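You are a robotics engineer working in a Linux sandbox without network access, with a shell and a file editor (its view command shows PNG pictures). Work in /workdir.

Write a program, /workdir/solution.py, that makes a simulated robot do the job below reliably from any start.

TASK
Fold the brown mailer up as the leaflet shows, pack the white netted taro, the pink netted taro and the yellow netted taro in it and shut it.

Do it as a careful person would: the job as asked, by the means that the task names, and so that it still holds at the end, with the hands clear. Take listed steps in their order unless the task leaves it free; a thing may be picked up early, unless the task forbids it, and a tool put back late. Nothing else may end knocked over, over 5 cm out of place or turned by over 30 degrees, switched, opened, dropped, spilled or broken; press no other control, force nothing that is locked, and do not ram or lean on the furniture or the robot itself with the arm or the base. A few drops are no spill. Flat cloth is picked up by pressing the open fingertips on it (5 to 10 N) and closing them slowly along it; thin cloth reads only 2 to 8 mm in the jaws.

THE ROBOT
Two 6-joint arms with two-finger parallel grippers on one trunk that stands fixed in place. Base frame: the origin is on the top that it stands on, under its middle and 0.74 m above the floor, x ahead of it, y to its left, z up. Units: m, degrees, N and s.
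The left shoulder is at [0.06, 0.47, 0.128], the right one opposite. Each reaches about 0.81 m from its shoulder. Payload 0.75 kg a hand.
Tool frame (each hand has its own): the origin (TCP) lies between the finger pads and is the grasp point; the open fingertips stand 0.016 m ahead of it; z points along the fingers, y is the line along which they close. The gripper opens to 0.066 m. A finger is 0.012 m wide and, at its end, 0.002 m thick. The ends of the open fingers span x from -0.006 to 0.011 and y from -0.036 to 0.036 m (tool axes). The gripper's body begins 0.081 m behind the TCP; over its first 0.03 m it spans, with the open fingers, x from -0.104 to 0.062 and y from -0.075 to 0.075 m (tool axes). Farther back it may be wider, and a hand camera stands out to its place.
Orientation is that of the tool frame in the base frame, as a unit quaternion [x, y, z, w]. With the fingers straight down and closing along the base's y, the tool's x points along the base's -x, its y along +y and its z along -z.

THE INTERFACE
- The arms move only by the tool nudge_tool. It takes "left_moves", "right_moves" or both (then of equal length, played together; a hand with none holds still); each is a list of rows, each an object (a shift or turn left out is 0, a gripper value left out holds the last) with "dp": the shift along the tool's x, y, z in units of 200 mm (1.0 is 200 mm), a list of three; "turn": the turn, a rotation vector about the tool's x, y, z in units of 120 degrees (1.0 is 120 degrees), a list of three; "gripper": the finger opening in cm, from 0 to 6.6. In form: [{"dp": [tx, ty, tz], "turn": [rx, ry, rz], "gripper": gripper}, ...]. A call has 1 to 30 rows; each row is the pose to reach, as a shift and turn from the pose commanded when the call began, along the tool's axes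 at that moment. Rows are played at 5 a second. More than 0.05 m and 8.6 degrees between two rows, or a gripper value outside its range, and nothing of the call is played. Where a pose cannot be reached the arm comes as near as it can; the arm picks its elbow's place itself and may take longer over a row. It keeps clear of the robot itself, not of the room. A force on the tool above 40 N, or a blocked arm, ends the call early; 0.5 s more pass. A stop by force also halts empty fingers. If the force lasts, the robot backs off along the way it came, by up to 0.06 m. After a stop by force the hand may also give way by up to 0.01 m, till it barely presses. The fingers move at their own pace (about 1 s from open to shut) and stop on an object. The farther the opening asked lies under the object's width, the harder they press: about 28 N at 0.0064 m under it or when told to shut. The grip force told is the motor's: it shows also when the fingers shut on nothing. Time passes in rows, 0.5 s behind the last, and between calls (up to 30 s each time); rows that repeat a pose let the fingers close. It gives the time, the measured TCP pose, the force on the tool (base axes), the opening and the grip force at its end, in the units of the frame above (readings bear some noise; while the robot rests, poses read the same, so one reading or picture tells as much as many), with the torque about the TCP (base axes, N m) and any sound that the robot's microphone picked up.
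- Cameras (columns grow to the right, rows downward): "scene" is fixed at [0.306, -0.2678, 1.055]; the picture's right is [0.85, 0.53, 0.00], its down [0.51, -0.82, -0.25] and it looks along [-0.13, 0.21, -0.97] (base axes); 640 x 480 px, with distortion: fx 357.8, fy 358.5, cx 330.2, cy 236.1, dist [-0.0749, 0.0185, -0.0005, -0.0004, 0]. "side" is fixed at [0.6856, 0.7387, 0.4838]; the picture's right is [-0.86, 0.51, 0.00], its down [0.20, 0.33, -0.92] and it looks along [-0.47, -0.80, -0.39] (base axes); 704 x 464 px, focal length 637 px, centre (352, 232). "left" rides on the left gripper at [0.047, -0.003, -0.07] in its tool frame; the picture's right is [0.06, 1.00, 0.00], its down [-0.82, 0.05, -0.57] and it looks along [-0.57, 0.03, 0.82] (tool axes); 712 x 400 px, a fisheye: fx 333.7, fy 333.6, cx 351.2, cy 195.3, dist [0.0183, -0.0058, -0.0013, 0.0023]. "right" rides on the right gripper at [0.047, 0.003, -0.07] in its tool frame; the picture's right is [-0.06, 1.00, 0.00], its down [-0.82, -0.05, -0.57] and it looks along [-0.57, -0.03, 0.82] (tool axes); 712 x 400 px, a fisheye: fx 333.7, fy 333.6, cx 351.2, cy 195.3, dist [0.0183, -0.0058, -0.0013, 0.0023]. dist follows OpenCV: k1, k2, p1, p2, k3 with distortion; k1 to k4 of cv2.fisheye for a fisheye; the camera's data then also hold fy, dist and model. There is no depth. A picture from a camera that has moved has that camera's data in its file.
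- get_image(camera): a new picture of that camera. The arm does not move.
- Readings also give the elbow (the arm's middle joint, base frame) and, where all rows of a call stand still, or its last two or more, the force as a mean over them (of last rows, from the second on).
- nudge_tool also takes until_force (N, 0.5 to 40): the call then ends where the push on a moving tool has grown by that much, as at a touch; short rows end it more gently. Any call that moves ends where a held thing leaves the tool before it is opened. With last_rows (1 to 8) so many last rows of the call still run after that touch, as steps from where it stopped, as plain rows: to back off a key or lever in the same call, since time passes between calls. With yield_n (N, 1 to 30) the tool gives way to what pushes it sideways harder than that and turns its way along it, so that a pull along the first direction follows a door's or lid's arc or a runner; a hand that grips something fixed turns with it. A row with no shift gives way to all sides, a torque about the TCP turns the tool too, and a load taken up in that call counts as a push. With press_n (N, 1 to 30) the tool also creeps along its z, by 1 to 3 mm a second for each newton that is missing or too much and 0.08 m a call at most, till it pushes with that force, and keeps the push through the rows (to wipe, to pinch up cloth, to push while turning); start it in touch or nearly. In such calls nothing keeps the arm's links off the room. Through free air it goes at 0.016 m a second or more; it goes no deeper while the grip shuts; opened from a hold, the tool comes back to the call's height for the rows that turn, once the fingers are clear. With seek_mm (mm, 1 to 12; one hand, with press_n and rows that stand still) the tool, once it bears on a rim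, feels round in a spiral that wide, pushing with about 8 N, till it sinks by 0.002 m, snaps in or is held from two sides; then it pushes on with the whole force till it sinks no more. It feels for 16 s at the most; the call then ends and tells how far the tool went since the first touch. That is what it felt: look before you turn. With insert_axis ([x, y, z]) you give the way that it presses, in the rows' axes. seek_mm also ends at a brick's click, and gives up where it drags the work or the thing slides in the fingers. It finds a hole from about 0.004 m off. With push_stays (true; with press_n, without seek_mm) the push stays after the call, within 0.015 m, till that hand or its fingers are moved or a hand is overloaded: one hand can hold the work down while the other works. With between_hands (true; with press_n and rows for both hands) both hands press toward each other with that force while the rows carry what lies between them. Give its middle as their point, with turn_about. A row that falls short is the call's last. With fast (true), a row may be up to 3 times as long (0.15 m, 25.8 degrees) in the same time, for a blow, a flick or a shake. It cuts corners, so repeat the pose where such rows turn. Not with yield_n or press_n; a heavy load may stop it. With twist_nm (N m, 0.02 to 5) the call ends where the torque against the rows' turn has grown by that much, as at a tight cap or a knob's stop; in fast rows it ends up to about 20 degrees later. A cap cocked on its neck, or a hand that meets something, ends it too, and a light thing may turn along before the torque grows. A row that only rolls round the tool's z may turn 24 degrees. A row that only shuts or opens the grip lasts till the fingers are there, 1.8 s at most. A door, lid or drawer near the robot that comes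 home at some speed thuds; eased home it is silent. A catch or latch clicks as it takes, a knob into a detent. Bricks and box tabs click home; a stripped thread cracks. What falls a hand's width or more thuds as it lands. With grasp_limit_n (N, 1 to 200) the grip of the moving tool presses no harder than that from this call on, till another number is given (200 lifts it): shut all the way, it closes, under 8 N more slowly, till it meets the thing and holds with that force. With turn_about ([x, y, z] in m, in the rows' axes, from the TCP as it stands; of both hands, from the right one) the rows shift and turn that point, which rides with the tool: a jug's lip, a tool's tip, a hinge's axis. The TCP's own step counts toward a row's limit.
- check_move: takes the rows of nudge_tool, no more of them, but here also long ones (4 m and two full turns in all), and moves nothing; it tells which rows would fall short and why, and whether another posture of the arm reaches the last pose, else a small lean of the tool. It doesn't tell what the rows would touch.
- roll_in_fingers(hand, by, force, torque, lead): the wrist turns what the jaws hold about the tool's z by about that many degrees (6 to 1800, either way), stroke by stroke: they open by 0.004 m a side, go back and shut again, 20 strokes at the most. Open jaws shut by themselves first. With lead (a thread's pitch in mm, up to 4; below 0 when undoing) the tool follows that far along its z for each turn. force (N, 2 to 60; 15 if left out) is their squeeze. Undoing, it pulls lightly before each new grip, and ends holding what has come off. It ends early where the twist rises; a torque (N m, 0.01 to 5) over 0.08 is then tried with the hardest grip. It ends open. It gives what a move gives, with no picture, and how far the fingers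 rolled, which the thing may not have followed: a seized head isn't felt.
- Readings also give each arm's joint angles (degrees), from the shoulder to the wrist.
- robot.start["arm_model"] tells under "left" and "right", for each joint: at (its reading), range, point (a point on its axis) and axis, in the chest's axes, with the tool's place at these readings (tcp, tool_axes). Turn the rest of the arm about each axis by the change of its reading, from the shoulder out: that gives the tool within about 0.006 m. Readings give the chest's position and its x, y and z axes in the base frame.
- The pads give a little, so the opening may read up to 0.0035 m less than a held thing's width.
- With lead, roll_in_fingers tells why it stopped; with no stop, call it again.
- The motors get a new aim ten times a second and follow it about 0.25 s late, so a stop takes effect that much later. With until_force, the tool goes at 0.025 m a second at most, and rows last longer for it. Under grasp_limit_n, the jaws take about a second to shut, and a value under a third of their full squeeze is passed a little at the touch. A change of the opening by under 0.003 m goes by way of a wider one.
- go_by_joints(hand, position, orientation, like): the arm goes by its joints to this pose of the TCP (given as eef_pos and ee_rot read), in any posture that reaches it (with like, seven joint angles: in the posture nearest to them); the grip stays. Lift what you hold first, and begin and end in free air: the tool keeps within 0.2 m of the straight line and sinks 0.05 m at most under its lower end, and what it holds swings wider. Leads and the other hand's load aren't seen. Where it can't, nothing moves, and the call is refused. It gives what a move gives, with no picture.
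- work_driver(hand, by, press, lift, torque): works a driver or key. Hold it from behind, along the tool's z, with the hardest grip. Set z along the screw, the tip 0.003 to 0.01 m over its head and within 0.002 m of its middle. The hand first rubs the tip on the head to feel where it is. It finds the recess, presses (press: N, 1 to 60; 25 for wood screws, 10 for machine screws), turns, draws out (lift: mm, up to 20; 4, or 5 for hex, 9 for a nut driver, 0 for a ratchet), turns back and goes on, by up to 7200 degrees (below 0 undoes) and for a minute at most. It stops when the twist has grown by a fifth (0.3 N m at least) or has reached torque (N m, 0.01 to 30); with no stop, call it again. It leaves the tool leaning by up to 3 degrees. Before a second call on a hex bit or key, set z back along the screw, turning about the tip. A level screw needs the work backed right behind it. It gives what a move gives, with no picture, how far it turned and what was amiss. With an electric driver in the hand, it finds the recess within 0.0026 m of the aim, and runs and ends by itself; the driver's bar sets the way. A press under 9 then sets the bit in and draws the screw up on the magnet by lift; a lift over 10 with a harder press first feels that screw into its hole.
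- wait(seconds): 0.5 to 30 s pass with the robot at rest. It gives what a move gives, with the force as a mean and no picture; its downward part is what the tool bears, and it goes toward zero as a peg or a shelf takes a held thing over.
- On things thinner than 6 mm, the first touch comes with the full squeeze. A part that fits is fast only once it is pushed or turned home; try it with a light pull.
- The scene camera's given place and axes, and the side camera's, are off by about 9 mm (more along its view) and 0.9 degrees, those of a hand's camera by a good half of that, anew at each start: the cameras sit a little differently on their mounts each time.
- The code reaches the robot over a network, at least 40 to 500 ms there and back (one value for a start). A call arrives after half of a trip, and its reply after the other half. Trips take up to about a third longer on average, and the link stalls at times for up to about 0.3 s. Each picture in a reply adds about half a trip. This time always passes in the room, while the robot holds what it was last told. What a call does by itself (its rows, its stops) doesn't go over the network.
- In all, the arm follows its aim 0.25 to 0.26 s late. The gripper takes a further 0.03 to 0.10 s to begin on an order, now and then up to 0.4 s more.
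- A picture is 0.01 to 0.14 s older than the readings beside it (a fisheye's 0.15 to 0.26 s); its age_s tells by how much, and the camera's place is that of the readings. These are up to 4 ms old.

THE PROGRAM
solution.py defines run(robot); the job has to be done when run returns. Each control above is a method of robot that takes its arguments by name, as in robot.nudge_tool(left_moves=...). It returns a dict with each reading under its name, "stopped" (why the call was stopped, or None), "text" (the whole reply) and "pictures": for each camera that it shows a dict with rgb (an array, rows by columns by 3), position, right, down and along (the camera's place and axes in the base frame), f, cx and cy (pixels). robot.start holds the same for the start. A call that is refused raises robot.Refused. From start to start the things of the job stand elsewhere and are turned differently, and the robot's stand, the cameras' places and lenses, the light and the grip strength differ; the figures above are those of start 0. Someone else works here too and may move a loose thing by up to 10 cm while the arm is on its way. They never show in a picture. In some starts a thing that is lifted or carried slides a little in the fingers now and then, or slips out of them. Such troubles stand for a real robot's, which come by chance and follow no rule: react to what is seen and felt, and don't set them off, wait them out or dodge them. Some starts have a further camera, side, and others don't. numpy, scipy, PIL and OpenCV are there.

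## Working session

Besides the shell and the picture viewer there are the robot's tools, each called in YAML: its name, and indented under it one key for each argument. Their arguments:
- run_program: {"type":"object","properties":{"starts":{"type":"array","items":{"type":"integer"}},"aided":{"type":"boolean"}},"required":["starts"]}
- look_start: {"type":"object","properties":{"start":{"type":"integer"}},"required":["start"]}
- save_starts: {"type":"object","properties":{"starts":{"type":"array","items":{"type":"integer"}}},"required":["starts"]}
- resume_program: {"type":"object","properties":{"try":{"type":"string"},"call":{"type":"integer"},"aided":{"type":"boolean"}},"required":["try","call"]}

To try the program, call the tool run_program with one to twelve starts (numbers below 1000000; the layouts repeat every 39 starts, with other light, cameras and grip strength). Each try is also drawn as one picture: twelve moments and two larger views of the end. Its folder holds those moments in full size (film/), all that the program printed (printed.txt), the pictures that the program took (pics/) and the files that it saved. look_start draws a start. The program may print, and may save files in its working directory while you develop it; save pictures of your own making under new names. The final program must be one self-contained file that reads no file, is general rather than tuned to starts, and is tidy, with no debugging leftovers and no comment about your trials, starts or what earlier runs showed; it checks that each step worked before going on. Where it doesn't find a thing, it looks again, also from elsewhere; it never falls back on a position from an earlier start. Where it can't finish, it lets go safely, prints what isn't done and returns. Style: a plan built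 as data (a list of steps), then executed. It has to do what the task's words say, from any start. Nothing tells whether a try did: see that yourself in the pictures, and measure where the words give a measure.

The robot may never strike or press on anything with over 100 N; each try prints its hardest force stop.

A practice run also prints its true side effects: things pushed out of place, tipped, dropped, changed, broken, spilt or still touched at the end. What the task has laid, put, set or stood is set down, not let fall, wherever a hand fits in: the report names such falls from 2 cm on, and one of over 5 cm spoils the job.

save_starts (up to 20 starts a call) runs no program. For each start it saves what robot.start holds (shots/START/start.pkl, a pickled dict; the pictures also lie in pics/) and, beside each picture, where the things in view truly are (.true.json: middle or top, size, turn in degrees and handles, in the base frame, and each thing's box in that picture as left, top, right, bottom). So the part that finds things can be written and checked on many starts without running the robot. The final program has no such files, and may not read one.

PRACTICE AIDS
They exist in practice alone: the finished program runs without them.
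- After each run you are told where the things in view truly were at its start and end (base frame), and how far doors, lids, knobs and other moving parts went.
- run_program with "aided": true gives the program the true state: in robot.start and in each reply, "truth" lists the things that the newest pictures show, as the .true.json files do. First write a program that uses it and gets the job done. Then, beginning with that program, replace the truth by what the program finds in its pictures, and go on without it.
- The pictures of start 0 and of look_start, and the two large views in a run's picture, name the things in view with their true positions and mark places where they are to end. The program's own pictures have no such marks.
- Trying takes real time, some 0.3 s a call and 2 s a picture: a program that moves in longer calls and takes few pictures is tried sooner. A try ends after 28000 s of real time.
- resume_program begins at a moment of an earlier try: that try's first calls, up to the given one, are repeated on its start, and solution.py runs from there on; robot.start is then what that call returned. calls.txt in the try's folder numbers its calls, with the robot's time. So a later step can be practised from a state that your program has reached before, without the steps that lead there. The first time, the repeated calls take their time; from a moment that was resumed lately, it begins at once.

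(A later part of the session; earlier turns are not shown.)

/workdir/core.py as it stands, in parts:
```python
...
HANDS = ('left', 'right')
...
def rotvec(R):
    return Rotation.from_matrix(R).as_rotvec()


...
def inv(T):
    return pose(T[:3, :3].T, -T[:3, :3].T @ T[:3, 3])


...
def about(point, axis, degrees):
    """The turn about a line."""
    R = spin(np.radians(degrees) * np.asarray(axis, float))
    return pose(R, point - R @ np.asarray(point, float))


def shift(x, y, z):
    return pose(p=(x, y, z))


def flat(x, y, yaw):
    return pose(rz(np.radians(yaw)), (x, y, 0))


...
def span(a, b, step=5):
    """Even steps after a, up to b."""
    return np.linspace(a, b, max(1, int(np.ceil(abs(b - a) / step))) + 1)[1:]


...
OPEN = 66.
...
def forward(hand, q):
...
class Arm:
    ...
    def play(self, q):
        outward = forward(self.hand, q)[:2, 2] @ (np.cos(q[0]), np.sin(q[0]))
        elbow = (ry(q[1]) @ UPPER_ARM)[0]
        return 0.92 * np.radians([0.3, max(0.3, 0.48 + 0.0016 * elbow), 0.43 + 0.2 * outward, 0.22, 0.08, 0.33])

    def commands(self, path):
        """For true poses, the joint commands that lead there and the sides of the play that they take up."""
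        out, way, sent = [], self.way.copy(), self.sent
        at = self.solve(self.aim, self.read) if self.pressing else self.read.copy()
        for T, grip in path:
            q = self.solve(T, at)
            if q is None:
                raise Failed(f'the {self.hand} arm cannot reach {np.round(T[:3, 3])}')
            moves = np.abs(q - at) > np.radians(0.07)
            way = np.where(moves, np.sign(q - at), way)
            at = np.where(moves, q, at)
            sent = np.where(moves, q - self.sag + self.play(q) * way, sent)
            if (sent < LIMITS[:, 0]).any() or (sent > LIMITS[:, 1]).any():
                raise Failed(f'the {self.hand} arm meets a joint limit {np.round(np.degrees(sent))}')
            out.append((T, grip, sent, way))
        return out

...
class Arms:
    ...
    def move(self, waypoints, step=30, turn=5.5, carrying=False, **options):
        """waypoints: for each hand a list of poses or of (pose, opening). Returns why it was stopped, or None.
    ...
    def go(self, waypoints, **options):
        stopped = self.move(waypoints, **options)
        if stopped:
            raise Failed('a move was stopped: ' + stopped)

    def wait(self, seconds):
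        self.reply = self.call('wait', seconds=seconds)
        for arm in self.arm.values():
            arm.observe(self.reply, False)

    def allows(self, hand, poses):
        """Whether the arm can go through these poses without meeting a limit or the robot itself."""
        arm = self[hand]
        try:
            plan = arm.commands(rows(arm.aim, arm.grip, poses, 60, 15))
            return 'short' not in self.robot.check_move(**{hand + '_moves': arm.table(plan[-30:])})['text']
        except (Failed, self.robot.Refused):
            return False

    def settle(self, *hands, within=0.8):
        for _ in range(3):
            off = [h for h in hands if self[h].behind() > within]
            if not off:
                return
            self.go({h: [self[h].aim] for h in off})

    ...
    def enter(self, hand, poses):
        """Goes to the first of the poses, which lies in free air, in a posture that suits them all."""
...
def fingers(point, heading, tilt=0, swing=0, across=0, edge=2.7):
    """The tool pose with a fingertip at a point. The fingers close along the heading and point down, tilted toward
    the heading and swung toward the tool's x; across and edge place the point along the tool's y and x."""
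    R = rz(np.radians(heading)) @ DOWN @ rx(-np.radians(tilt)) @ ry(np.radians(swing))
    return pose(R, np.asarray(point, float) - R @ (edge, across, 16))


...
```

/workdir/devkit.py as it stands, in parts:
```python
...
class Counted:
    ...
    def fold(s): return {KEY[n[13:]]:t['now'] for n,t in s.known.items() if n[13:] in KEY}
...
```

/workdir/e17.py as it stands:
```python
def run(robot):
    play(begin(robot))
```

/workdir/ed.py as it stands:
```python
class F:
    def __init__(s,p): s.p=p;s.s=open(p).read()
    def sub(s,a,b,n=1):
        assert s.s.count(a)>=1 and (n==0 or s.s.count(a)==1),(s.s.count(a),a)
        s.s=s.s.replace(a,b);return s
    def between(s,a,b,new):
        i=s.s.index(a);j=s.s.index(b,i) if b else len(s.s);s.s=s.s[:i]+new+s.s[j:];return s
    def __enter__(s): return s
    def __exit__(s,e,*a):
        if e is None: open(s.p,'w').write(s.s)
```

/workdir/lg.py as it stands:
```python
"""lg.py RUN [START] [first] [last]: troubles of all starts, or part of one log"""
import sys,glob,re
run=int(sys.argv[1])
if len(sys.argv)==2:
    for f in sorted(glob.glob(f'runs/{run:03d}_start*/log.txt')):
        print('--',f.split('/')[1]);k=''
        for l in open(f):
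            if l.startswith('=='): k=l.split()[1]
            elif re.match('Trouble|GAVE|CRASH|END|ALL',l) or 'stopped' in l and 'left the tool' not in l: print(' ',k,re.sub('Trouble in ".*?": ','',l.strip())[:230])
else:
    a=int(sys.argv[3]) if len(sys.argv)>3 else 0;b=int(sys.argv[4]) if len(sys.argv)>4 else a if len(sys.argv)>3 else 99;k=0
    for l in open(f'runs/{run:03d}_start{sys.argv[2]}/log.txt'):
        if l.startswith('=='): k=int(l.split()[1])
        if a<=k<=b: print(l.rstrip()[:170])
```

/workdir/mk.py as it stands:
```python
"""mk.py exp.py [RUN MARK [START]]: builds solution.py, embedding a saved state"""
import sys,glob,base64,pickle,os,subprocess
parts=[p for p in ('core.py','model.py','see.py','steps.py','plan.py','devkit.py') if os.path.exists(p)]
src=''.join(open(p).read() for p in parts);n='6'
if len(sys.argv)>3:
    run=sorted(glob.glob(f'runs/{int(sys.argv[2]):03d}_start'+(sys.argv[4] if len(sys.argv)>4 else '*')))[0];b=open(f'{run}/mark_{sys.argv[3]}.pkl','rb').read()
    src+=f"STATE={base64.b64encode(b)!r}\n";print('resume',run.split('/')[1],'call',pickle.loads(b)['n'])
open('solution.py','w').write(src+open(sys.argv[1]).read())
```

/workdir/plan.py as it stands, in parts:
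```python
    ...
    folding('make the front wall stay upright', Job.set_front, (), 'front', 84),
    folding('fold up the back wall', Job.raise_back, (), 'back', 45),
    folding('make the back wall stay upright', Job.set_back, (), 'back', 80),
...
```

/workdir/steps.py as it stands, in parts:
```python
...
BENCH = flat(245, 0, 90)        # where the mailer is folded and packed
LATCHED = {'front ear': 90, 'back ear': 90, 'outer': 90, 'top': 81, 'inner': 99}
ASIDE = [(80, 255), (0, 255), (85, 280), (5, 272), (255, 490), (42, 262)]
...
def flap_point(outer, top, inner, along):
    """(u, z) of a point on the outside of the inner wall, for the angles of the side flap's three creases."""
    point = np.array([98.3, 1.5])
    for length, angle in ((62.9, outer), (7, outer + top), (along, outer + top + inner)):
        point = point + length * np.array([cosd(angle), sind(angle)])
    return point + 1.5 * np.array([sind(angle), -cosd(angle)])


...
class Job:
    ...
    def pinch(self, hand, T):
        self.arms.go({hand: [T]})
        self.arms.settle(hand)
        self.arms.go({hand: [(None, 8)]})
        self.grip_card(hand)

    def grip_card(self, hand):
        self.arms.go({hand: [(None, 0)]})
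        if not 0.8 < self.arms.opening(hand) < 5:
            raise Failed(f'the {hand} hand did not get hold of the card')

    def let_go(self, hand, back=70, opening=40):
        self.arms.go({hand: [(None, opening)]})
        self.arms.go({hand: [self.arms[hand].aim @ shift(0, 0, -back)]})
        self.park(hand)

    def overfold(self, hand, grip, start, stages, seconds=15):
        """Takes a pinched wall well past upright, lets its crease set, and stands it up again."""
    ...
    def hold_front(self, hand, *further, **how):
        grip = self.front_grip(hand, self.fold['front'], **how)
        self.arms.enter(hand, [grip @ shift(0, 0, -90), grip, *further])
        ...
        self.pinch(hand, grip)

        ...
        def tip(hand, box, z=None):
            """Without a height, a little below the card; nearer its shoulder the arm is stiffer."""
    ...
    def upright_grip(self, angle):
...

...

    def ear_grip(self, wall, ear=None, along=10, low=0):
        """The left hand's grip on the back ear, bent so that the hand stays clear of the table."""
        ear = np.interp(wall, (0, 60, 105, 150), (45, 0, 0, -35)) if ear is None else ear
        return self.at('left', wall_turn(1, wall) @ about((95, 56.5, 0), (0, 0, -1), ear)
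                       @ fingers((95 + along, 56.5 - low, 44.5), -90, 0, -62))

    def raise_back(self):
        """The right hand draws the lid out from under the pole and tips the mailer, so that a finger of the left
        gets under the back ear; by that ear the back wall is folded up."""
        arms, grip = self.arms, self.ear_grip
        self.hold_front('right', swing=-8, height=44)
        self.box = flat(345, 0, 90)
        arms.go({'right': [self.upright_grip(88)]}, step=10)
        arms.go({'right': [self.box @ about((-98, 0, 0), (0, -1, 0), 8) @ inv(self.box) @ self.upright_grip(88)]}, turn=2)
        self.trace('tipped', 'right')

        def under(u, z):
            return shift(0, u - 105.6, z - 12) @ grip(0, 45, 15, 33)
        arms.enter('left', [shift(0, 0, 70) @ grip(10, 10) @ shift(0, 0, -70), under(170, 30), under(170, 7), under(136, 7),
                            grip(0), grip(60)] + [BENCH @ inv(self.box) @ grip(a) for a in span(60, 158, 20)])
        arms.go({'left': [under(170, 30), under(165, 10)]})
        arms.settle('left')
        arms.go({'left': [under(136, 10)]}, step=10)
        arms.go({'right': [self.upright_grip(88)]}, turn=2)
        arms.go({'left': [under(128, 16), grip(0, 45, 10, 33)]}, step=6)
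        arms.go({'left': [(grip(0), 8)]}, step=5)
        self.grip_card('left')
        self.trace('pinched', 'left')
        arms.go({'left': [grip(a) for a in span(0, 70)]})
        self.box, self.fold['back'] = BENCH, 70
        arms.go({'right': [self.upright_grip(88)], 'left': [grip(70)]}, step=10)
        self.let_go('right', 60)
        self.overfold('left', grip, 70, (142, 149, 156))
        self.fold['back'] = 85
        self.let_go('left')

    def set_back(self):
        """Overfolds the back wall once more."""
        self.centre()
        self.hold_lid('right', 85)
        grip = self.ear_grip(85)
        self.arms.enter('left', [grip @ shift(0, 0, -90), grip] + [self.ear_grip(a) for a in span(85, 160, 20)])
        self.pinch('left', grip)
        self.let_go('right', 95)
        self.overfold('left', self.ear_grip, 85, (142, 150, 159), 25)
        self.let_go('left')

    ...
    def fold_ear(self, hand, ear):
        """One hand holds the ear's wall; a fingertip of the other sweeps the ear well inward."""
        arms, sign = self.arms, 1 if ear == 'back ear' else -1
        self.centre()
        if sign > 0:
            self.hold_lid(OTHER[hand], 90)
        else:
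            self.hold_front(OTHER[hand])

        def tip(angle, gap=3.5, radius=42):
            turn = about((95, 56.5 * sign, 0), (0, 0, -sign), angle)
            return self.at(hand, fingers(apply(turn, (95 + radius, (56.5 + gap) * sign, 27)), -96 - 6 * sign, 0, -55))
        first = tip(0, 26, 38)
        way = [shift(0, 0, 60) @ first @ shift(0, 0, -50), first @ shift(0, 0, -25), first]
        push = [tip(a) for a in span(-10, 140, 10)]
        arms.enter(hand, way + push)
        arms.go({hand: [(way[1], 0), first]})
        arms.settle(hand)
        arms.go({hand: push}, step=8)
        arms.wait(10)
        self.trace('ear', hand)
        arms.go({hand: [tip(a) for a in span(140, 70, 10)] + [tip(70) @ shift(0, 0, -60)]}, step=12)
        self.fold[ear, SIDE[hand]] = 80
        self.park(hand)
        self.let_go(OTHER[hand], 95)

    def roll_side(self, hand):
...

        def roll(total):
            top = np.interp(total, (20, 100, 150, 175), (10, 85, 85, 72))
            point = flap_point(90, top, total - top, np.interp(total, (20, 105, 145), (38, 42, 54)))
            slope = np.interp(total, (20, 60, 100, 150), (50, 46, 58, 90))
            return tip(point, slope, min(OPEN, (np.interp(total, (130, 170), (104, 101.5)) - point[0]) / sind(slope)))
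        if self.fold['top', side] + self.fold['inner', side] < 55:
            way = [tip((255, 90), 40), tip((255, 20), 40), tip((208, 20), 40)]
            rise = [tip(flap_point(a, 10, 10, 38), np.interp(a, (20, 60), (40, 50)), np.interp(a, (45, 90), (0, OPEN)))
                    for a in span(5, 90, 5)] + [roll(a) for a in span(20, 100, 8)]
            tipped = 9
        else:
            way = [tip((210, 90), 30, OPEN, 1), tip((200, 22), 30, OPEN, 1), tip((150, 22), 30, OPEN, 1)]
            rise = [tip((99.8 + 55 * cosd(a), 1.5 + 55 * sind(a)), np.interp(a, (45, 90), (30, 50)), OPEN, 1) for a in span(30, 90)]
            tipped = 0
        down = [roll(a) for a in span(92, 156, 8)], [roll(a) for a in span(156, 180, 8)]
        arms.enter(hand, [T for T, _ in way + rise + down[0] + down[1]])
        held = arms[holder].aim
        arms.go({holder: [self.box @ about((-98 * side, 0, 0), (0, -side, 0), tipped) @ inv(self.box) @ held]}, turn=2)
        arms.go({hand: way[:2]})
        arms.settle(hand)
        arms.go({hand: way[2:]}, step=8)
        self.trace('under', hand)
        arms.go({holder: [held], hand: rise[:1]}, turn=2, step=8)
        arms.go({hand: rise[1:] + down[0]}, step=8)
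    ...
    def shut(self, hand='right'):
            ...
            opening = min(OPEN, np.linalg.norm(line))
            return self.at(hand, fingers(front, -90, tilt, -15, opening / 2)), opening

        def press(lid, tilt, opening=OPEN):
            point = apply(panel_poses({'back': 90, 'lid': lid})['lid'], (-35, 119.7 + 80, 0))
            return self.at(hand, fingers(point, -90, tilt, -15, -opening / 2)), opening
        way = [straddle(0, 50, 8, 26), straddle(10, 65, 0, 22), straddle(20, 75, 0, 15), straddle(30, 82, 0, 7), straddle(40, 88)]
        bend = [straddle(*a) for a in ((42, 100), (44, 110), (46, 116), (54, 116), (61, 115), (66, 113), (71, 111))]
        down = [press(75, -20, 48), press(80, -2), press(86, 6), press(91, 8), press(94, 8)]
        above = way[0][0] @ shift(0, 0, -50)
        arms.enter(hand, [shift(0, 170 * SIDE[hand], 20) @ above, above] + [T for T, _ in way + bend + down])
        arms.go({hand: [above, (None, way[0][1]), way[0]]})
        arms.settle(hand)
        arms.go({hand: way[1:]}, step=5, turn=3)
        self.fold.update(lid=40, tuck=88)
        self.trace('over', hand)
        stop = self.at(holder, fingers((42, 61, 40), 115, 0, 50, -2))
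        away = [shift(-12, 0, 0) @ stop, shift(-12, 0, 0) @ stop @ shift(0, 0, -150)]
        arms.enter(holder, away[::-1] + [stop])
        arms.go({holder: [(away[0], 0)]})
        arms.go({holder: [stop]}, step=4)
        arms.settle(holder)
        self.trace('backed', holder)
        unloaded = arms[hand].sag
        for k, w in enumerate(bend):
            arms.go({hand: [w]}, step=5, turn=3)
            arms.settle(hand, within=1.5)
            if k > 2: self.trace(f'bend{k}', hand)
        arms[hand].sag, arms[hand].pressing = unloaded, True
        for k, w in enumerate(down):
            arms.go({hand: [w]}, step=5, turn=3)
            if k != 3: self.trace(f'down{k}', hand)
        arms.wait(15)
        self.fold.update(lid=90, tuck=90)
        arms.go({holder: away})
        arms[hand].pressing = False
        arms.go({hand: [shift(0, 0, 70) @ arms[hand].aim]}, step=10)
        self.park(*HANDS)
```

```bash
cd /workdir && python lg.py 50 | sed -E "s/END \{.*'lid': (-?[0-9]+).*\} /END lid \1 /" | cut -c1-150; python lg.py 50 0 16 | cut -c1-105 | grep -v "stroke\|left the tool" | head -60
```

```text
-- 050_start0
  16 row 1 steps farther than a row can; nothing moved
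  16 GAVE UP 16
  16 END lid 1 ['(-487 -37 87)', '(-277 207 106)', '(328 94 105)']
-- 050_start2
  24 ALL DONE
  24 END lid 89 ['(-56 -4 82)', '(1 20 83)', '(55 -7 91)']
-- 050_start21
  10 EXC Failed('a move was stopped: a hand is held back') ['raise_back:1172', 'let_go:868', 'go:295']
  10 a move was stopped: a hand is held back
  18 EXC Failed('a move was stopped: stopped in row 6 (right hand): t ['pack:1064', 'move_aside:1046', 'carry:1006', 'go:295']
  18 a move was stopped: stopped in row 6 (right hand): the held thing left the tool; the commanded pose is now the measured one
  24 ALL DONE
  24 END lid 90 ['(-55 -13 86)', '(1 15 86)', '(61 -6 93)']
-- 050_start25
  24 ALL DONE
  24 END lid 91 ['(-57 -5 85)', '(1 16 88)', '(38 -13 91)']
-- 050_start29
  13 #395 stopped stopped in row 14 (right hand): the force on the tool passed its limit at 42 N (the readings are from after th
  13 EXC Failed('a move was stopped: stopped in row 14 (right hand):  ['fold_ear:1205', 'go:295']
  13 a move was stopped: stopped in row 14 (right hand): the force on the tool passed its limit at 42 N (the readings are from after the stop); the co
  24 ALL DONE
  24 END lid 83 ['(-52 -8 79)', '(5 16 87)', '(54 -10 93)']
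-- 050_start3
  24 ALL DONE
  24 END lid 89 ['(-57 -7 80)', '(2 19 84)', '(51 -6 92)']
-- 050_start30
  10 row 1 steps farther than a row can; nothing moved
  10 the left hand did not get hold of the card
  16 EXC Failed('a move was stopped: a hand is held back') ['roll_side:1246', 'go:295']
  16 a move was stopped: a hand is held back
  16 GAVE UP 16
  16 END lid 8 ['(-352 138 75)', '(-261 253 85)', '(261 186 88)']
-- 050_start32
  24 ALL DONE
  24 END lid 91 ['(-52 -8 83)', '(2 15 84)', '(52 -11 91)']
-- 050_start4
  10 EXC Failed('a move was stopped: a hand is held back') ['raise_back:1172', 'let_go:868', 'go:295']
  10 a move was stopped: a hand is held back
  24 ALL DONE
  24 END lid 91 ['(-57 -2 90)', '(0 18 81)', '(59 -3 92)']
-- 050_start5
  9 row 1 steps farther than a row can; nothing moved
  24 ALL DONE
  24 END lid 91 ['(-67 -20 89)', '(5 20 84)', '(54 -10 91)']
== 16 roll over and lock the right side wall
[look (244 -2 90) #397] d(0 0 0)
[look (243 -2 90) #406] d(0 0 0) t1 back=90
[under #414] d(8 -1 1) t8 |e(-1 -1 -1) F(-3 3 2) g0
[dwelt #419] d(2 -4 1) t1 fe-=89 o-=89 i-=95 t-=64 be-=89 |e(0 3 -3) F(-4 2 1) g34
[rolled #421] d(2 -5 1) i-=116 |e(1 2 0) F(9 -3 -1) g9
[squeezed #424] d(-0 -5 1) t1 |e(-0 1 -1) F(-0 2 3) g8
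[squeezed #442] d(-0 -6 1) |e(-0 -1 -0) F(7 -4 -1) g9
[squeezed #460] d(-1 -4 1) |e(-2 1 -1) F(1 2 -5) g8
[squeezed #478] d(-1 -5 0) i-=119 t-=61 |e(-1 0 -1) F(-0 -1 -0) g8
[opened #495] d(-0 -4 1) i-=111 t-=57 |e(1 1 0) F(-1 1 2) g30
[seat #506] d(-0 -5 1) fe-=92 o-=55 i-=79 t-=38 be-=86 |e(7 -0 11) F(4 1 14) g0
[seat #519] d(-0 -5 1) front=86 i-=82 |e(7 1 13) F(3 1 17) g0
[look (247 -3 90) !i-+25 #536] d(1 0 0) fe-=83 o-=50 i-=71
[look (248 -3 90) !i-+25 #547] d(1 0 0)
[under #552] d(0 0 0) |e(-1 0 -0) F(-4 3 1) g66
[dwelt #556] d(1 0 0) fe-=89 o-=88 i-=104 t-=52 be-=89 |e(0 0 -3) F(-3 3 1) g34
[rolled #558] d(2 0 0) i-=119 t-=57 |e(2 1 1) F(4 -3 -2) g15
[squeezed #561] d(2 1 0) t-=60 |e(1 0 -0) F(6 -2 6) g9
[squeezed #579] d(1 1 -1) t2 lid=4 |e(0 -0 1) F(-6 3 2) g9
[squeezed #597] d(1 2 -1) |e(0 1 -0) F(1 -1 0) g9
[squeezed #615] d(1 2 -0) t1 |e(1 1 -0) F(0 2 0) g8
[opened #632] d(1 1 -1) i-=111 t-=59 |e(-0 -1 0) F(-3 3 -0) g30
[seat #644] d(1 1 -1) fe-=93 o-=54 i-=79 t-=40 be-=86 |e(6 0 10) F(4 -1 14) g0
[seat #658] d(1 1 -1) |e(5 2 13) F(1 0 17) g0
EXC Refused('row 1 steps farther than a row can; nothing moved') ['roll_side:1260', 'let_go:869', 'go:293
Trouble in "roll over and lock the right side wall": row 1 steps farther than a row can; nothing moved
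[look (247 -2 89) !i-+24 #680] d(0 0 0) fe-=83 o-=50 i-=72
[look (247 -3 89) !i-+24 #692] d(-1 1 0) t1
[under #700] d(1 -1 0) t1 |e(-0 -0 -1) F(-4 4 1) g66
[dwelt #704] d(1 2 0) fe-=89 o-=88 i-=104 t-=53 be-=89 |e(-0 1 -3) F(-5 3 1) g34
[rolled #706] d(1 1 0) lid=1 i-=120 t-=57 |e(1 1 -0) F(7 -3 -1) g11
[squeezed #709] d(0 2 -0) |e(-0 1 0) F(6 -1 0) g9
[squeezed #727] d(0 3 0) t1 |e(0 -1 0) F(6 -3 -1) g9
[squeezed #745] d(-1 2 -0) |e(-1 -1 0) F(1 2 1) g9
[squeezed #763] d(-0 4 -0) i-=118 t-=62 |e(-0 -0 -1) F(4 -3 -0) g8
[opened #780] d(0 5 -1) t1 i-=110 t-=57 |e(1 0 2) F(4 -2 -1) g30
[seat #790] d(0 5 -1) t1 o-=53 i-=81 t-=38 be-=87 |e(4 2 10) F(0 0 16) g0
[seat #803] d(0 5 -1) t1 fe-=93 |e(4 -0 13) F(1 1 17) g0
[look (244 -1 88) !i-+24 #820] d(0 0 0) fe-=83 o-=50 i-=72
[look (244 -2 87) !i-+24 #831] d(0 0 0)
[under #836] d(0 0 0) |e(-0 -0 -1) F(-2 3 2) g66
[dwelt #840] d(0 0 0) fe-=89 o-=88 i-=105 t-=53 be-=89 |e(-1 1 -3) F(-5 2 1) g35
[rolled #842] d(1 -0 1) i-=121 t-=58 |e(1 0 1) F(6 -2 0) g10
[squeezed #845] d(1 1 0) |e(0 0 0) F(-3 3 3) g9
[squeezed #863] d(1 -0 0) t2 |e(0 -0 0) F(7 -4 0) g8
[squeezed #881] d(1 0 0) |e(0 0 -0) F(8 -2 0) g9
[squeezed #899] d(1 0 -0) t-=67 |e(0 0 -1) F(3 0 -1) g8
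[opened #916] d(1 -0 0) i-=110 t-=59 |e(0 -1 0) F(2 -1 2) g30
[seat #928] d(1 -0 0) fe-=93 o-=55 i-=78 t-=41 |e(6 -0 10) F(3 0 13) g0
[seat #943] d(1 -1 -0) fe-=97 |e(6 -1 12) F(1 1 18) g0
[look (245 -1 87) !i-+27 #960] d(0 1 0) fe-=84 o-=51 i-=72 be-=85
GAVE UP 16
END {'fe+': 83, 'o+': 0, 't+': 0, 'i+': 0, 'front': 86, 'be+': 82, 'back': 88, 'fe-': 84, 'w+': 0, 'o-': 
```

```bash
cd /workdir && python lg.py 50 0 16 | cut -c1-90 | sed -n 6,26p; echo; python lg.py 50 30 10 16 | cut -c1-130 | grep -v "stroke\|left the tool\|^\[ear" | head -48
```

```text
[rolled #421] d(2 -5 1) i-=116 |e(1 2 0) F(9 -3 -1) g9
[squeezed #424] d(-0 -5 1) t1 |e(-0 1 -1) F(-0 2 3) g8
[stroke #427] d(1 -6 1) |e(0 -0 2) F(2 1 8) g8
[stroke #430] d(1 -7 0) |e(0 -0 5) F(3 2 14) g8
[stroke #433] d(1 -7 0) |e(1 -0 8) F(1 2 17) g8
[stroke #436] d(1 -7 1) |e(1 -1 11) F(-1 2 20) g8
[squeezed #442] d(-0 -6 1) |e(-0 -1 -0) F(7 -4 -1) g9
[stroke #445] d(1 -6 0) |e(0 0 2) F(1 -2 8) g9
[stroke #448] d(1 -5 1) |e(0 0 5) F(-1 -1 13) g9
[stroke #451] d(1 -5 1) |e(1 -0 8) F(-1 -0 16) g9
[stroke #454] d(1 -5 1) |e(1 -0 10) F(-3 1 19) g9
[squeezed #460] d(-1 -4 1) |e(-2 1 -1) F(1 2 -5) g8
[stroke #463] d(1 -5 1) |e(1 -0 1) F(0 1 4) g8
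[stroke #466] d(1 -5 1) |e(1 -1 4) F(-2 1 9) g8
[stroke #469] d(1 -6 1) |e(1 -1 7) F(-2 2 14) g8
[stroke #472] d(1 -6 1) |e(1 -1 10) F(-2 2 17) g8
[squeezed #478] d(-1 -5 0) i-=119 t-=61 |e(-1 0 -1) F(-0 -1 -0) g8
[stroke #481] d(1 -5 1) |e(1 -1 1) F(-3 -0 6) g8
[stroke #484] d(1 -5 1) |e(1 -1 4) F(0 0 10) g8
[stroke #487] d(1 -5 1) |e(1 -1 7) F(-3 0 16) g8
[stroke #490] d(1 -5 1) |e(2 -1 10) F(-5 1 20) g8

== 10 fold up the back wall
[tipped #251] d(-3 -3 -1) t5 front=88 o-=3 |e(-1 -3 0) F(8 -6 0) g2
[pinched #262] d(-13 -10 4) t1 be+=33 |e(-2 -0 6) F(7 6 12) g5
EXC Refused('row 1 steps farther than a row can; nothing moved') ['raise_back:1169', 'let_go:869', 'go:293', 'move:269']
Trouble in "fold up the back wall": row 1 steps farther than a row can; nothing moved
[look (245 -12 86) !be+-7 #288] d(0 -1 0) be+=11 front=85 back=36
[tipped #299] d(-1 2 0) t6 back=29 |e(1 0 0) F(8 -6 0) g2
EXC Failed('the left hand did not get hold of the card') ['raise_back:1164', 'grip_card:865']
Trouble in "fold up the back wall": the left hand did not get hold of the card
[look (353 -0 90) !front+9 !back-21 #329] d(1 3 -0) t21 be+=14 front=78 back=21 w+=4
[tipped #340] d(-2 -1 -0) t18 front=72 |e(1 1 1) F(7 -7 -0) g2
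[pinched #351] d(3 -2 -1) t18 be+=45 |e(1 -1 -0) F(-0 1 3) g3
[over #364] d(3 -3 4) be+=-33 front=80 back=149 o-=-0 be-=-31 |e(-3 1 3) F(1 3 10) g3
[look (245 8 93) !be++18 !be-+17 #377] d(1 0 -0) be+=-6 back=88 be-=-15
== 11 make the back wall stay upright
== 12 fold in the left back ear
[look (247 8 93) !be++18 !be-+17 #389] d(1 -1 0) t1
[look (249 5 93) !be-+17 #412] d(1 -0 -0) be+=82
== 13 fold in the right back ear
[look (249 8 93) !be-+17 #424] d(1 -1 0)
[look (250 8 94) #447] d(1 -1 0) be-=87
== 14 fold in the left front ear
[look (247 7 94) #477] d(0 -0 -0) fe+=84 back=86
== 15 fold in the right front ear
[look (247 7 94) #508] d(0 -0 0) fe-=82
== 16 roll over and lock the right side wall
[look (249 8 94) #520] d(1 -0 0) back=90
[under #528] d(5 2 -0) t8 |e(-4 1 -3) F(-2 4 1) g0
EXC Failed('a move was stopped: a hand is held back') ['roll_side:1246', 'go:295']
Trouble in "roll over and lock the right side wall": a move was stopped: a hand is held back
[look (264 2 91) #552] d(1 -1 0) back=76 lid=10 o-=34 w-=-10
[look (243 4 89) #572] d(1 -1 -0)
[look (250 2 90) #584] d(-0 -0 0) back=83
[under #592] d(7 -2 0) t8 |e(0 0 -1) F(-2 3 2) g0
[dwelt #597] d(1 -3 0) o-=89 fe-=89 i-=97 t-=58 |e(2 3 -1) F(-4 2 2) g34
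[rolled #599] d(-1 -3 -1) i-=115 be-=90 |e(2 4 2) F(8 -2 -1) g15
[squeezed #602] d(-1 -4 -0) i-=120 |e(-1 1 -1) F(-3 6 6) g9
[squeezed #620] d(-3 -4 -0) t3 lid=13 |e(-3 -1 -1) F(-4 1 -2) g8
[squeezed #638] d(-0 -4 0) t5 lid=12 |e(-0 -1 2) F(6 -5 -1) g8
[squeezed #656] d(-0 -2 0) t4 back=86 |e(-0 0 1) F(1 1 -4) g9
[opened #673] d(-2 -3 -1) t1 back=83 lid=9 i-=112 t-=54 |e(1 0 0) F(5 -2 -2) g31
[seat #685] d(-1 -5 -0) back=80 o-=57 fe-=92 i-=81 t-=36 be-=101 |e(9 -1 12) F(2 1 14) g0
[seat #700] d(-1 -5 -0) front=83 be-=104 |e(8 -0 14) F(1 1 15) g0
[look (255 1 90) !fe-+8 #717] d(1 -0 0) o-=51 fe-=82 i-=71 be-=87
[look (263 3 90) !fe-+8 #728] d(0 -0 0)
[under #734] d(-1 -1 0) |e(2 1 -1) F(-4 3 1) g66
[dwelt #738] d(-0 1 -1) o-=89 fe-=89 i-=107 t-=49 |e(-0 3 -3) F(-5 3 1) g34
[rolled #741] d(-0 -1 -0) t1 back=83 i-=120 t-=56 be-=90 |e(1 -1 2) F(-5 2 -2) g12
```

```bash
cd /workdir && for s in 29 2 3 4; do echo "--- $s"; python lg.py 50 $s 24 | grep -v "END\|left the tool\|==\|ALL"| cut -c1-100; done; grep -h "dwelt\|rolled" runs/050_start{2,3,4,5,21,25,29,32}/log.txt | sed -E 's/ (fe|be|o)[-+]=[0-9]+//g' | cut -c1-75 | paste - - | cut -c1-150
```

```text
--- 29
[look (241 1 90) #900] d(-0 -0 0)
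[over #907] d(-1 1 -0) back=91 w+=88 lid=40 tuck=80 w-=88 |e(-1 -4 1) F(-4 2 2) g53
[backed #912] d(-1 1 -0) |e(0 -0 -0) F(4 1 1) g0
[bend3 #930] d(-3 5 -2) lid=54 tuck=112 |e(-1 -1 -2) F(-3 -0 -1) g40
[bend4 #934] d(-3 5 -2) lid=60 |e(0 0 1) F(-1 0 3) g40
[bend5 #936] d(-3 6 -2) lid=65 tuck=109 |e(-1 -0 -1) F(-6 3 3) g41
[bend6 #941] d(-3 6 -2) lid=72 tuck=103 |e(-1 -1 -3) F(8 -9 0) g42
[down0 #943] d(-3 6 -2) lid=66 |e(1 4 11) F(10 -7 1) g48
[down1 #945] d(-2 5 -2) |e(3 7 17) F(9 -3 3) g66
[down2 #947] d(-1 4 -2) lid=71 tuck=100 |e(3 6 19) F(6 -5 3) g66
[down4 #950] d(-1 4 -2) lid=81 tuck=96 |e(3 4 18) F(1 -2 4) g66
[look (237 -0 88) !w+-11 !w--8 #965] d(0 0 0)
--- 2
[over #901] d(-1 -1 -1) back=91 lid=36 w+=87 tuck=86 |e(1 1 4) F(-5 2 2) g56
[backed #909] d(-1 -1 -1) |e(2 -1 -2) F(-1 0 2) g0
[bend3 #921] d(-4 4 -2) lid=55 tuck=116 |e(0 1 -1) F(-6 3 2) g37
[bend4 #923] d(-3 4 -2) lid=62 tuck=112 |e(0 -0 -1) F(-5 3 1) g39
[bend5 #928] d(-3 6 -3) lid=68 |e(1 1 -3) F(-0 -3 4) g40
[bend6 #933] d(-2 6 -3) tuck=102 |e(0 -2 1) F(-0 0 2) g44
[down0 #935] d(-2 5 -3) lid=72 tuck=99 |e(0 -2 7) F(7 -5 0) g48
[down1 #937] d(-1 4 -3) |e(2 1 11) F(8 -5 3) g66
[down2 #939] d(-0 4 -3) lid=78 |e(2 -0 12) F(7 -3 4) g66
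[down4 #942] d(-0 4 -3) lid=87 tuck=92 |e(2 -2 11) F(1 -1 3) g65
[look (240 -4 87) !i-+11 !t--11 !i++8 !t+-7 !w+-9 #957] d(-1 -1 -0)
--- 3
[over #852] d(1 -0 -0) lid=36 tuck=85 w-=87 |e(1 -1 5) F(4 -2 3) g53
[backed #859] d(1 -0 -0) |e(2 2 -3) F(-0 1 3) g0
[bend3 #873] d(-1 4 -2) lid=53 tuck=114 |e(0 1 -1) F(11 -7 2) g40
[bend4 #875] d(-1 4 -2) lid=60 |e(0 0 1) F(-9 6 2) g41
[bend5 #877] d(-1 4 -2) lid=66 tuck=109 |e(0 -1 -1) F(-2 1 2) g41
[bend6 #879] d(-1 4 -2) lid=70 |e(-0 -1 -0) F(-7 7 2) g42
[down0 #881] d(-0 4 -2) lid=66 tuck=101 |e(4 6 11) F(9 -5 2) g48
[down1 #883] d(2 1 -3) lid=69 |e(4 6 13) F(8 -3 2) g64
[down2 #885] d(2 1 -3) lid=75 |e(4 5 13) F(8 -4 2) g63
[down4 #888] d(2 1 -2) lid=87 tuck=92 |e(3 3 9) F(0 -1 4) g66
[look (242 6 88) !t+-10 !i++11 !i-+9 !t--8 !w--12 #903] d(1 0 0)
--- 4
[look (244 -0 91) !t+-9 !i++9 !w--8 #869] d(0 -0 -0)
[over #875] d(0 -0 -0) lid=37 tuck=82 |e(0 -3 5) F(-4 2 2) g54
[backed #882] d(0 -0 -0) |e(-1 -1 2) F(-1 1 -4) g0
[bend3 #896] d(-2 1 -1) lid=53 tuck=116 |e(-0 -1 -0) F(-5 2 2) g40
[bend4 #900] d(-2 2 -1) lid=59 w-=88 |e(-0 0 1) F(10 -8 2) g40
[bend5 #902] d(-2 2 -1) lid=65 |e(-1 -1 0) F(-9 5 2) g40
[bend6 #904] d(-2 2 -1) lid=70 tuck=111 |e(-0 -0 0) F(-10 6 1) g43
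[down0 #906] d(-1 1 -2) lid=75 tuck=98 |e(-1 4 -3) F(9 -6 2) g49
[down1 #908] d(0 -1 -2) w+=89 lid=81 |e(-0 5 -4) F(8 -5 1) g66
[down2 #910] d(0 -1 -2) lid=88 tuck=91 |e(-0 6 -3) F(7 -3 2) g66
[down4 #913] d(0 -1 -2) lid=91 tuck=88 |e(0 5 4) F(1 -0 14) g66
[look (244 -0 89) !t+-9 !i++9 !lid-6 !w--12 #928] d(0 -1 0)
[dwelt #475] d(0 2 -0) i-=63 t-=94 |e(-1 3 -2) F(-3 2 1) g35	[rolled #477] d(-0 -0 -0) i-=100 t-=73 |e(3 0 3) F(7 -3 2) g16
[dwelt #621] d(-1 -4 -2) i+=60 t+=96 |e(-2 2 -3) F(3 2 1) g35	[rolled #623] d(-1 -5 -1) i+=108 t+=70 |e(-3 2 2) F(-6 -1 1) g13
[dwelt #478] d(1 -3 0) i-=61 t-=95 |e(2 3 -4) F(-1 1 2) g34	[rolled #480] d(-1 -4 0) i-=106 t-=70 |e(2 2 3) F(9 -4 -1) g12
[dwelt #541] d(1 -2 -0) t+=97 i+=58 |e(-1 2 -3) F(4 2 1) g34	[rolled #543] d(1 -2 -1) t+=71 i+=104 |e(-1 1 3) F(-7 -2 0) g14
[dwelt #500] d(0 -3 -0) i-=66 t-=88 |e(1 2 -3) F(-4 2 2) g34	[rolled #502] d(1 -4 1) i-=108 t-=70 |e(1 0 3) F(6 -3 1) g11
[dwelt #567] d(-1 -4 -0) t+=91 i+=65 |e(-2 2 -3) F(3 1 2) g34	[rolled #569] d(1 -5 -0) t1 t+=70 i+=110 |e(0 1 1) F(-7 -2 -1) g9
[dwelt #539] d(4 -3 1) t-=97 i-=61 |e(2 3 -4) F(-3 1 1) g34	[rolled #543] d(2 -3 0) t-=80 i-=99 |e(2 0 3) F(2 -0 1) g11
[dwelt #603] d(1 -5 -1) t+=98 i+=57 |e(0 2 -3) F(3 3 1) g34	[rolled #605] d(1 -5 -1) t+=71 i+=103 |e(-2 1 4) F(-7 -3 1) g15
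[dwelt #462] d(-1 0 0) front=83 i-=82 t-=74 |e(0 3 -5) F(-5 2 2) g34	[rolled #465] d(-2 -3 0) t4 i-=108 t-=69 lid=3 |e(0 -1 4) F(3 -3 -4) g12
[dwelt #589] d(0 -2 -1) t+=89 i+=65 |e(-1 3 -4) F(5 3 1) g35	[rolled #591] d(0 -3 -1) t+=71 i+=109 |e(1 0 1) F(-6 -2 1) g9
[dwelt #448] d(0 1 -0) t-=88 i-=70 |e(1 3 -4) F(-3 3 2) g34	[rolled #450] d(-1 -0 -0) t-=70 i-=106 |e(2 2 1) F(9 -2 1) g12
[dwelt #513] d(-3 -5 -1) t+=91 i+=68 |e(-1 2 -3) F(3 2 1) g34	[rolled #515] d(-2 -5 -1) t+=70 i+=105 |e(-4 2 2) F(-9 -4 0) g13
[dwelt #552] d(-1 -1 0) t1 t-=93 i-=61 |e(0 1 -3) F(-4 2 1) g34	[rolled #554] d(-0 -2 1) t1 t-=70 i-=106 |e(1 -0 3) F(8 -4 0) g13
[dwelt #627] d(-4 -2 -1) i+=64 t+=96 |e(-1 1 -2) F(3 2 1) g34	[rolled #629] d(-2 -2 -1) i+=110 t+=70 |e(-4 1 4) F(-8 -2 3) g9
[dwelt #468] d(3 0 1) t-=96 i-=61 |e(2 3 -4) F(-1 -0 2) g34	[rolled #470] d(1 0 1) t-=69 i-=110 |e(2 3 2) F(8 -2 -2) g10
[dwelt #535] d(-0 -2 -1) t+=97 i+=59 |e(-0 3 -3) F(4 1 2) g34	[rolled #537] d(-0 -3 -1) t+=70 i+=107 |e(-2 1 3) F(-5 -1 1) g13
```

```bash
cd /workdir && sed -n '1205p;1246p' solution.py; python lg.py 50 29 12 13 | cut -c1-120; for s in 0 2 3 4 5 21 25 29 30 32; do python lg.py 50 $s 10 | grep "tipped\|pinched\|over" | head -3| sed -E 's/ (fe|o|t|i|w)[-+]=-?[0-9]+//g; s/ #[0-9]+//' | cut -c1-70 | tr '\n' ' ' | sed -E 's/\|e\([^)]*\)//'| cut -c1-190; echo; done; grep -A8 "== 16" runs/050_start30/log.txt | head -0; sed -n 528,534p runs/050_start30/calls.txt; ls runs/050_start30/film
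```

```text
        arms.go({hand: push}, step=8)
        arms.go({hand: rise[1:] + down[0]}, step=8)
== 12 fold in the left back ear
[look (237 -2 90) !be-+21 #354] d(0 1 0)
[ear #362] d(1 -3 -0) be+=140 |e(1 -4 -1) F(3 1 2) g0
[look (240 -1 89) !be-+21 #377] d(-0 0 -0) be+=83
== 13 fold in the right back ear
[look (240 -2 89) !be-+22 #389] d(0 1 -0)
   #395 stopped stopped in row 14 (right hand): the force on the tool passed its limit at 42 N (the readings are from af
EXC Failed('a move was stopped: stopped in row 14 (right hand):  ['fold_ear:1205', 'go:295']
Trouble in "fold in the right back ear": a move was stopped: stopped in row 14 (right hand): the force on the tool passe
[look (260 33 91) #417] d(0 0 -0) be-=3
[look (243 4 90) #437] d(0 0 -0)
[look (243 5 90) #449] d(0 -0 0)
[ear #455] d(1 -4 0) be-=142 |e(0 -5 -2) F(-3 -0 0) g0
[look (247 5 90) #470] d(0 0 -0) be-=84
[tipped] d(0 -1 -0) t8  F(7 -6 1) g2 [pinched] d(1 2 -0) t1 be+=44 |e(-0 0 -0) F(0 -0 3) g2 [over] d(-1 -10 4) be+=-31 back=148 be-=-28 |e(-4 1 3) F(1 3 8) g2 

[tipped] d(-0 -1 -1) t6  F(7 -6 0) g2 [pinched] d(-2 -2 1) be+=43 |e(-2 -0 1) F(-3 -0 3) g2 [over] d(-5 -17 4) be-=-28 back=148 be+=-30 |e(-4 1 3) F(1 3 7) g3 

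[tipped] d(-3 -1 -0) t7 be-=4  F(8 -6 0) g2 [pinched] d(-1 -4 -0) be+=44 |e(-1 -0 1) F(-2 -1 1) g2 [over] d(-5 -2 2) t2 be+=-36 back=150 be-=-38 |e(-4 3 4) F(3 4 11) g2 

[tipped] d(-5 0 -0) t8 front=90 be-=3  F(6 -6 1) g2 [pinched] d(-10 -11 1) t3 be+=41 back=-5 lid=3 |e(-4 -1 6) F(1 1 8) g2 [over] d(-11 -15 9) t1 front=86 be+=-28 back=149 lid=0 |e(-5 1 9) F

[tipped] d(2 0 -0) t9 be-=3  F(7 -8 -1) g2 [pinched] d(5 0 -0) t3 front=91 back=-4 be+=44 |e(0 0 1) F(-4 -1 -4) g [over] d(3 -2 1) t1 front=86 be-=-33 back=149 be+=-35 |e(-3 0 1) F(-0  

[tipped] d(-2 -0 -1) t8 be-=4  F(7 -5 2) g2 [pinched] d(-15 -14 1) t4 front=91 be+=42 back=-7 lid=3 |e(-6 -3 9) F( [over] d(-18 -11 5) front=86 be+=-28 back=149 lid=0 |e(-6 1 11) F(7 4  

[tipped] d(-3 -2 -0) t8 front=90 be-=4  F(7 -7 -0) g2 [pinched] d(1 1 -0) be+=45 |e(1 -1 -1) F(-1 -2 -0) g2 [over] d(-3 -8 2) t2 front=86 back=150 be-=-35 be+=-35 |e(-4 2 2) F(-1 

[tipped] d(-3 -2 -0) t7 be-=4  F(8 -6 2) g2 [pinched] d(-2 -4 -1) t2 front=90 be+=45 |e(-1 -1 3) F(-4 -1 0) g2 [over] d(-4 0 2) t1 front=86 be-=-38 back=150 be+=-34 |e(-5 3 5) F(3 5 

[tipped] d(-3 -3 -1) t5 front=88  F(8 -6 0) g2 [pinched] d(-13 -10 4) t1 be+=33 |e(-2 -0 6) F(7 6 12) g5 [tipped] d(-1 2 0) t6 back=29 |e(1 0 0) F(8 -6 0) g2 

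[tipped] d(-3 0 0) t8 be-=3  F(7 -8 0) g2 [pinched] d(1 1 0) t1 be+=44 |e(-0 -1 1) F(-4 -0 -5) g2 [over] d(-3 -10 3) be+=-33 back=149 be-=-30 |e(-4 2 2) F(0 3 6) g2 

528 842.9 s nudge_tool
529 849.6 s nudge_tool
530 851.0 s nudge_tool
531 851.2 s check_move
532 852.7 s nudge_tool
533 852.9 s check_move
534 853.9 s nudge_tool
00_0s.png
01_902s.png
02_1075s.png
03_1254s.png
04_1309s.png
05_1445s.png
06_1492s.png
07_1519s.png
08_1546s.png
09_1578s.png
10_1604s.png
11_1671s.png
```

```bash
cd /workdir && python - <<'E'
from ed import F
with F('core.py') as f:
    f.sub("""        out, way, sent = [], self.way.copy(), self.sent
""","""        out, way, sent, goal = [], self.way.copy(), self.sent, self.sent
""")
    f.sub("""            sent = np.where(moves, q - self.sag + self.play(q) * way, sent)
""","""            goal = np.where(moves, q - self.sag + self.play(q) * way, goal)
            D = inv(forward(self.hand, sent)) @ forward(self.hand, goal)
            sent = sent + (goal - sent) / max(1, np.linalg.norm(D[:3, 3]) / 46, np.linalg.norm(rotvec(D[:3, :3])) / np.radians(8))
""")
    f.sub("poses, 60, 15))","poses, 36, 6.5))")
with F('steps.py') as f:
    f.sub("'top': 81, 'inner': 99}","'top': 87, 'inner': 93}")
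    f.sub("""        self.arms.go({hand: [(None, opening)]})
        self.arms.go({hand: [self.arms[hand].aim @ shift(0, 0, -back)]})""","""        self.arms.move({hand: [(None, opening)]})
        self.arms.go({hand: [self.arms[hand].aim @ shift(0, 0, -back)]})""")
    f.sub("def ear_grip(self, wall, ear=None, along=10, low=0):","def ear_grip(self, wall, ear=None, along=17, low=0):")
    f.between("    def raise_back(self):","    def set_back(self):",'''    def pinch_flat_ear(self, *further):
        """The right hand tips the mailer, so that a finger of the left gets under the back ear."""
        arms, grip = self.arms, self.ear_grip
        arms.go({'right': [self.box @ about((-98, 0, 0), (0, -1, 0), 9) @ inv(self.box) @ self.upright_grip(88)]}, turn=2)
        self.trace('tipped', 'right')

        def under(u, z):
            return shift(0, u - 105.6, z - 12) @ grip(0, 45, 15, 33)
        arms.enter('left', [shift(0, 0, 70) @ grip(10, 10) @ shift(0, 0, -70), under(170, 30), under(170, 7), under(136, 7),
                            grip(0), *further])
        arms.go({'left': [under(170, 30), under(165, 10)]})
        arms.settle('left')
        arms.go({'left': [under(128, 10)]}, step=10)
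        arms.go({'right': [self.upright_grip(88)]}, turn=2)
        arms.go({'left': [under(120, 16), grip(0, 45, low=33)]}, step=5)
        self.trace('under', *HANDS)
        arms.settle('right')
        arms.go({'left': [(grip(0), 8)]}, step=3)
        arms.settle(*HANDS, within=2)
        self.grip_card('left')

    def raise_back(self):
        """The right hand draws the lid out from under the pole; the left folds the back wall up by its ear."""
        arms, grip, start = self.arms, self.ear_grip, self.fold['back']
        self.hold_front('right', swing=-8, height=44)
        self.box = flat(345, 0, 90)
        arms.go({'right': [self.upright_grip(88)]}, step=10)
        further = [grip(60)] + [BENCH @ inv(self.box) @ grip(a) for a in span(60, 158, 20)]
        if start < 18:
            self.pinch_flat_ear(*further)
        else:
            ear = grip(start, self.fold['back ear', 1])
            arms.enter('left', [shift(0, 0, 50) @ ear @ shift(0, 0, -70), ear, *further])
            arms.go({'left': [(ear @ shift(0, 0, -55), 30)]})
            self.pinch('left', ear)
        self.trace('pinched', *HANDS)
        arms.go({'left': [grip(a) for a in span(start, 70)]})
        self.box, self.fold['back'] = BENCH, 70
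        arms.go({'right': [self.upright_grip(88)], 'left': [grip(70)]}, step=10)
        self.let_go('right', 60)
        self.overfold('left', grip, 70, (142, 149, 156))
        self.fold.update({'back': 85, ('back ear', 1): -10, ('back ear', -1): -15})
        self.let_go('left')

''')
    f.sub("first = tip(0, 26, 38)","first = tip(-26, 17, 40)")
    f.sub("push = [tip(a) for a in span(-10, 140, 10)]","push = [tip(a) for a in span(-30, 140, 10)]")
    f.sub("""            top = np.interp(total, (20, 100, 150, 175), (10, 85, 85, 72))
            point = flap_point(90, top, total - top, np.interp(total, (20, 105, 145), (38, 42, 54)))""",
"""            top = np.interp(total, (20, 105, 150, 175), (14, 90, 88, 72))
            point = flap_point(90, top, total - top, np.interp(total, (108, 150), (18, 54)))""")
    f.sub("""            rise = [tip(flap_point(a, 10, 10, 38), np.interp(a, (20, 60), (40, 50)), np.interp(a, (45, 90), (0, OPEN)))
                    for a in span(5, 90, 5)] + [roll(a) for a in span(20, 100, 8)]""",
"""            rise = [tip(flap_point(a, 10, 10, np.interp(a, (25, 80), (38, 18))), np.interp(a, (20, 60), (40, 50)))
                    for a in span(5, 90, 5)] + [roll(a) for a in span(20, 100, 8)]""")
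    f.sub("down = [roll(a) for a in span(92, 156, 8)], [roll(a) for a in span(156, 180, 8)]\n        arms.enter(hand, [T for T, _ in way + rise + down[0] + down[1]])",
          "over, down, home = [roll(108)], [roll(a) for a in span(108, 156, 6)], [roll(a) for a in span(156, 180, 8)]\n        arms.enter(hand, [T for T, _ in way + rise + over + down + home])")
    f.sub("""        arms.go({hand: rise[1:] + down[0]}, step=8)
        arms.wait(4)
        self.trace('dwelt', hand)
        arms.clicks = 0
        arms.go({hand: down[1]}, step=8)""","""        arms.go({hand: rise[1:] + over}, step=8)
        arms.settle(hand, within=2)
        arms.wait(8)
        self.trace('top', hand)
        arms.go({hand: down}, step=8)
        arms.wait(4)
        self.trace('dwelt', hand)
        arms.clicks = 0
        arms.go({hand: home}, step=8)""")
    f.sub("""lifts the flap and rolls it over the ears. A flap that has sprung back is caught between the open fingers.\"\"\"""",
          """lifts the flap and rolls it over the ears, pushing close to the narrow top so that its crease bends first.
        A flap that has sprung back is caught between the open fingers.\"\"\"""")
    f.sub("""        unloaded = arms[hand].sag
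""","")
    f.sub("down = [press(75, -20, 48), press(80, -2), press(86, 6), press(91, 8), press(94, 8)]","down = [press(74, -30, 45), press(77, -18, 50), press(82, -2), press(87, 6)]")
    f.sub("[T for T, _ in way + bend + down])","[T for T, _ in way + bend + down + [press(96, 8)]])")
    f.between("        for k, w in enumerate(bend):","        self.fold.update(lid=90, tuck=90)",'''        for k, w in enumerate(bend + down):
            arms.go({hand: [w]}, step=5, turn=3)
            arms.settle(hand, within=1.5)
            if k > 5: self.trace(f'bend{k}', hand)
        arms[hand].pressing = True
        arms.go({hand: [press(96, 8)]}, step=3)
        arms.wait(15)
        self.trace('pressed', hand)
''')
with F('plan.py') as f:
    f.sub("(), 'back', 45),","(), 'back', 45, ('back ear', 1)),")
E
python mk.py e17.py; OMP_NUM_THREADS=1 timeout 280 python dry.py 29 2>&1 | tail -22
```

```text
jump 61 raise_front>enter>jump right [  2. -30.  40.  35.  81. -93.] [  23.   20.    1. -119.  -77.  109.]
!! 62 raise_front>send apart 463 low -40 
!! 63 raise_front>send apart 464 low -37 
!! 64 raise_front>grip_card>send apart 466 low -28 
!! 65 raise_front>send apart 435 low -18 
jump 72 raise_front>let_go>park>jump_home>jump right [   2.  -30.   40. -145.  -81.   87.] [  2. -30.  40.  35.  81. -93.]
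!! 82 set_front>overfold>send apart 297 low 7 {('right', 'back')}
jump 98 raise_back>pinch_flat_ear>enter>jump left [ -2. -30.  40. -35.  81.  93.] [-62.  -6.  77.   2. -58.  85.]
jump 123 raise_back>let_go>park>jump_home>jump left [ -2. -30.  40. 145. -81. -87.] [ -2. -30.  40. -35.  81.  93.]
!! 129 fold_ear>enter>send apart 133 low 114 {('left', ('wing', 1))}
!! 147 fold_ear>enter>send apart 133 low 114 {('right', ('wing', -1))}
jump 335 fold_wing>enter>jump right [  2. -30.  40.  35.  81. -93.] [ 40. -32.  66.  89.  44.  65.]
!! 383 shut>send apart 208 low 177 {('right', 'tuck')}
!! 397 shut>send apart 59 low 136 {('right', 'tuck')}
!! 398 shut>send apart 53 low 123 {('right', 'lid'), ('right', 'tuck')}
dry ok 407 calls 909 s
```

```bash
cd /workdir && grep -n "pinch_flat_ear\|tip(-26\|press(96" steps.py && python - <<'E'
from ed import F
with F('steps.py') as f:
    f.sub("way = [shift(0, 0, 60) @ first @ shift(0, 0, -50), first @ shift(0, 0, -25), first]","way = [shift(0, 0, 50) @ first @ shift(0, 0, -85), first @ shift(0, 0, -35), first]")
E
python mk.py e17.py; OMP_NUM_THREADS=1 timeout 280 python dry.py 29 2>&1 | grep -v "raise_front\|^jump" | tail -12
```

```text
451:    def pinch_flat_ear(self, *further):
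480:            self.pinch_flat_ear(*further)
520:        first = tip(-26, 17, 40)
691:        arms.enter(hand, [shift(0, 170 * SIDE[hand], 20) @ above, above] + [T for T, _ in way + bend + down + [press(96, 8)]])
709:        arms.go({hand: [press(96, 8)]}, step=3)
!! 82 set_front>overfold>send apart 297 low 7 {('right', 'back')}
!! 383 shut>send apart 208 low 177 {('right', 'tuck')}
!! 397 shut>send apart 59 low 136 {('right', 'tuck')}
!! 398 shut>send apart 53 low 123 {('right', 'tuck'), ('right', 'lid')}
dry ok 407 calls 909 s
```

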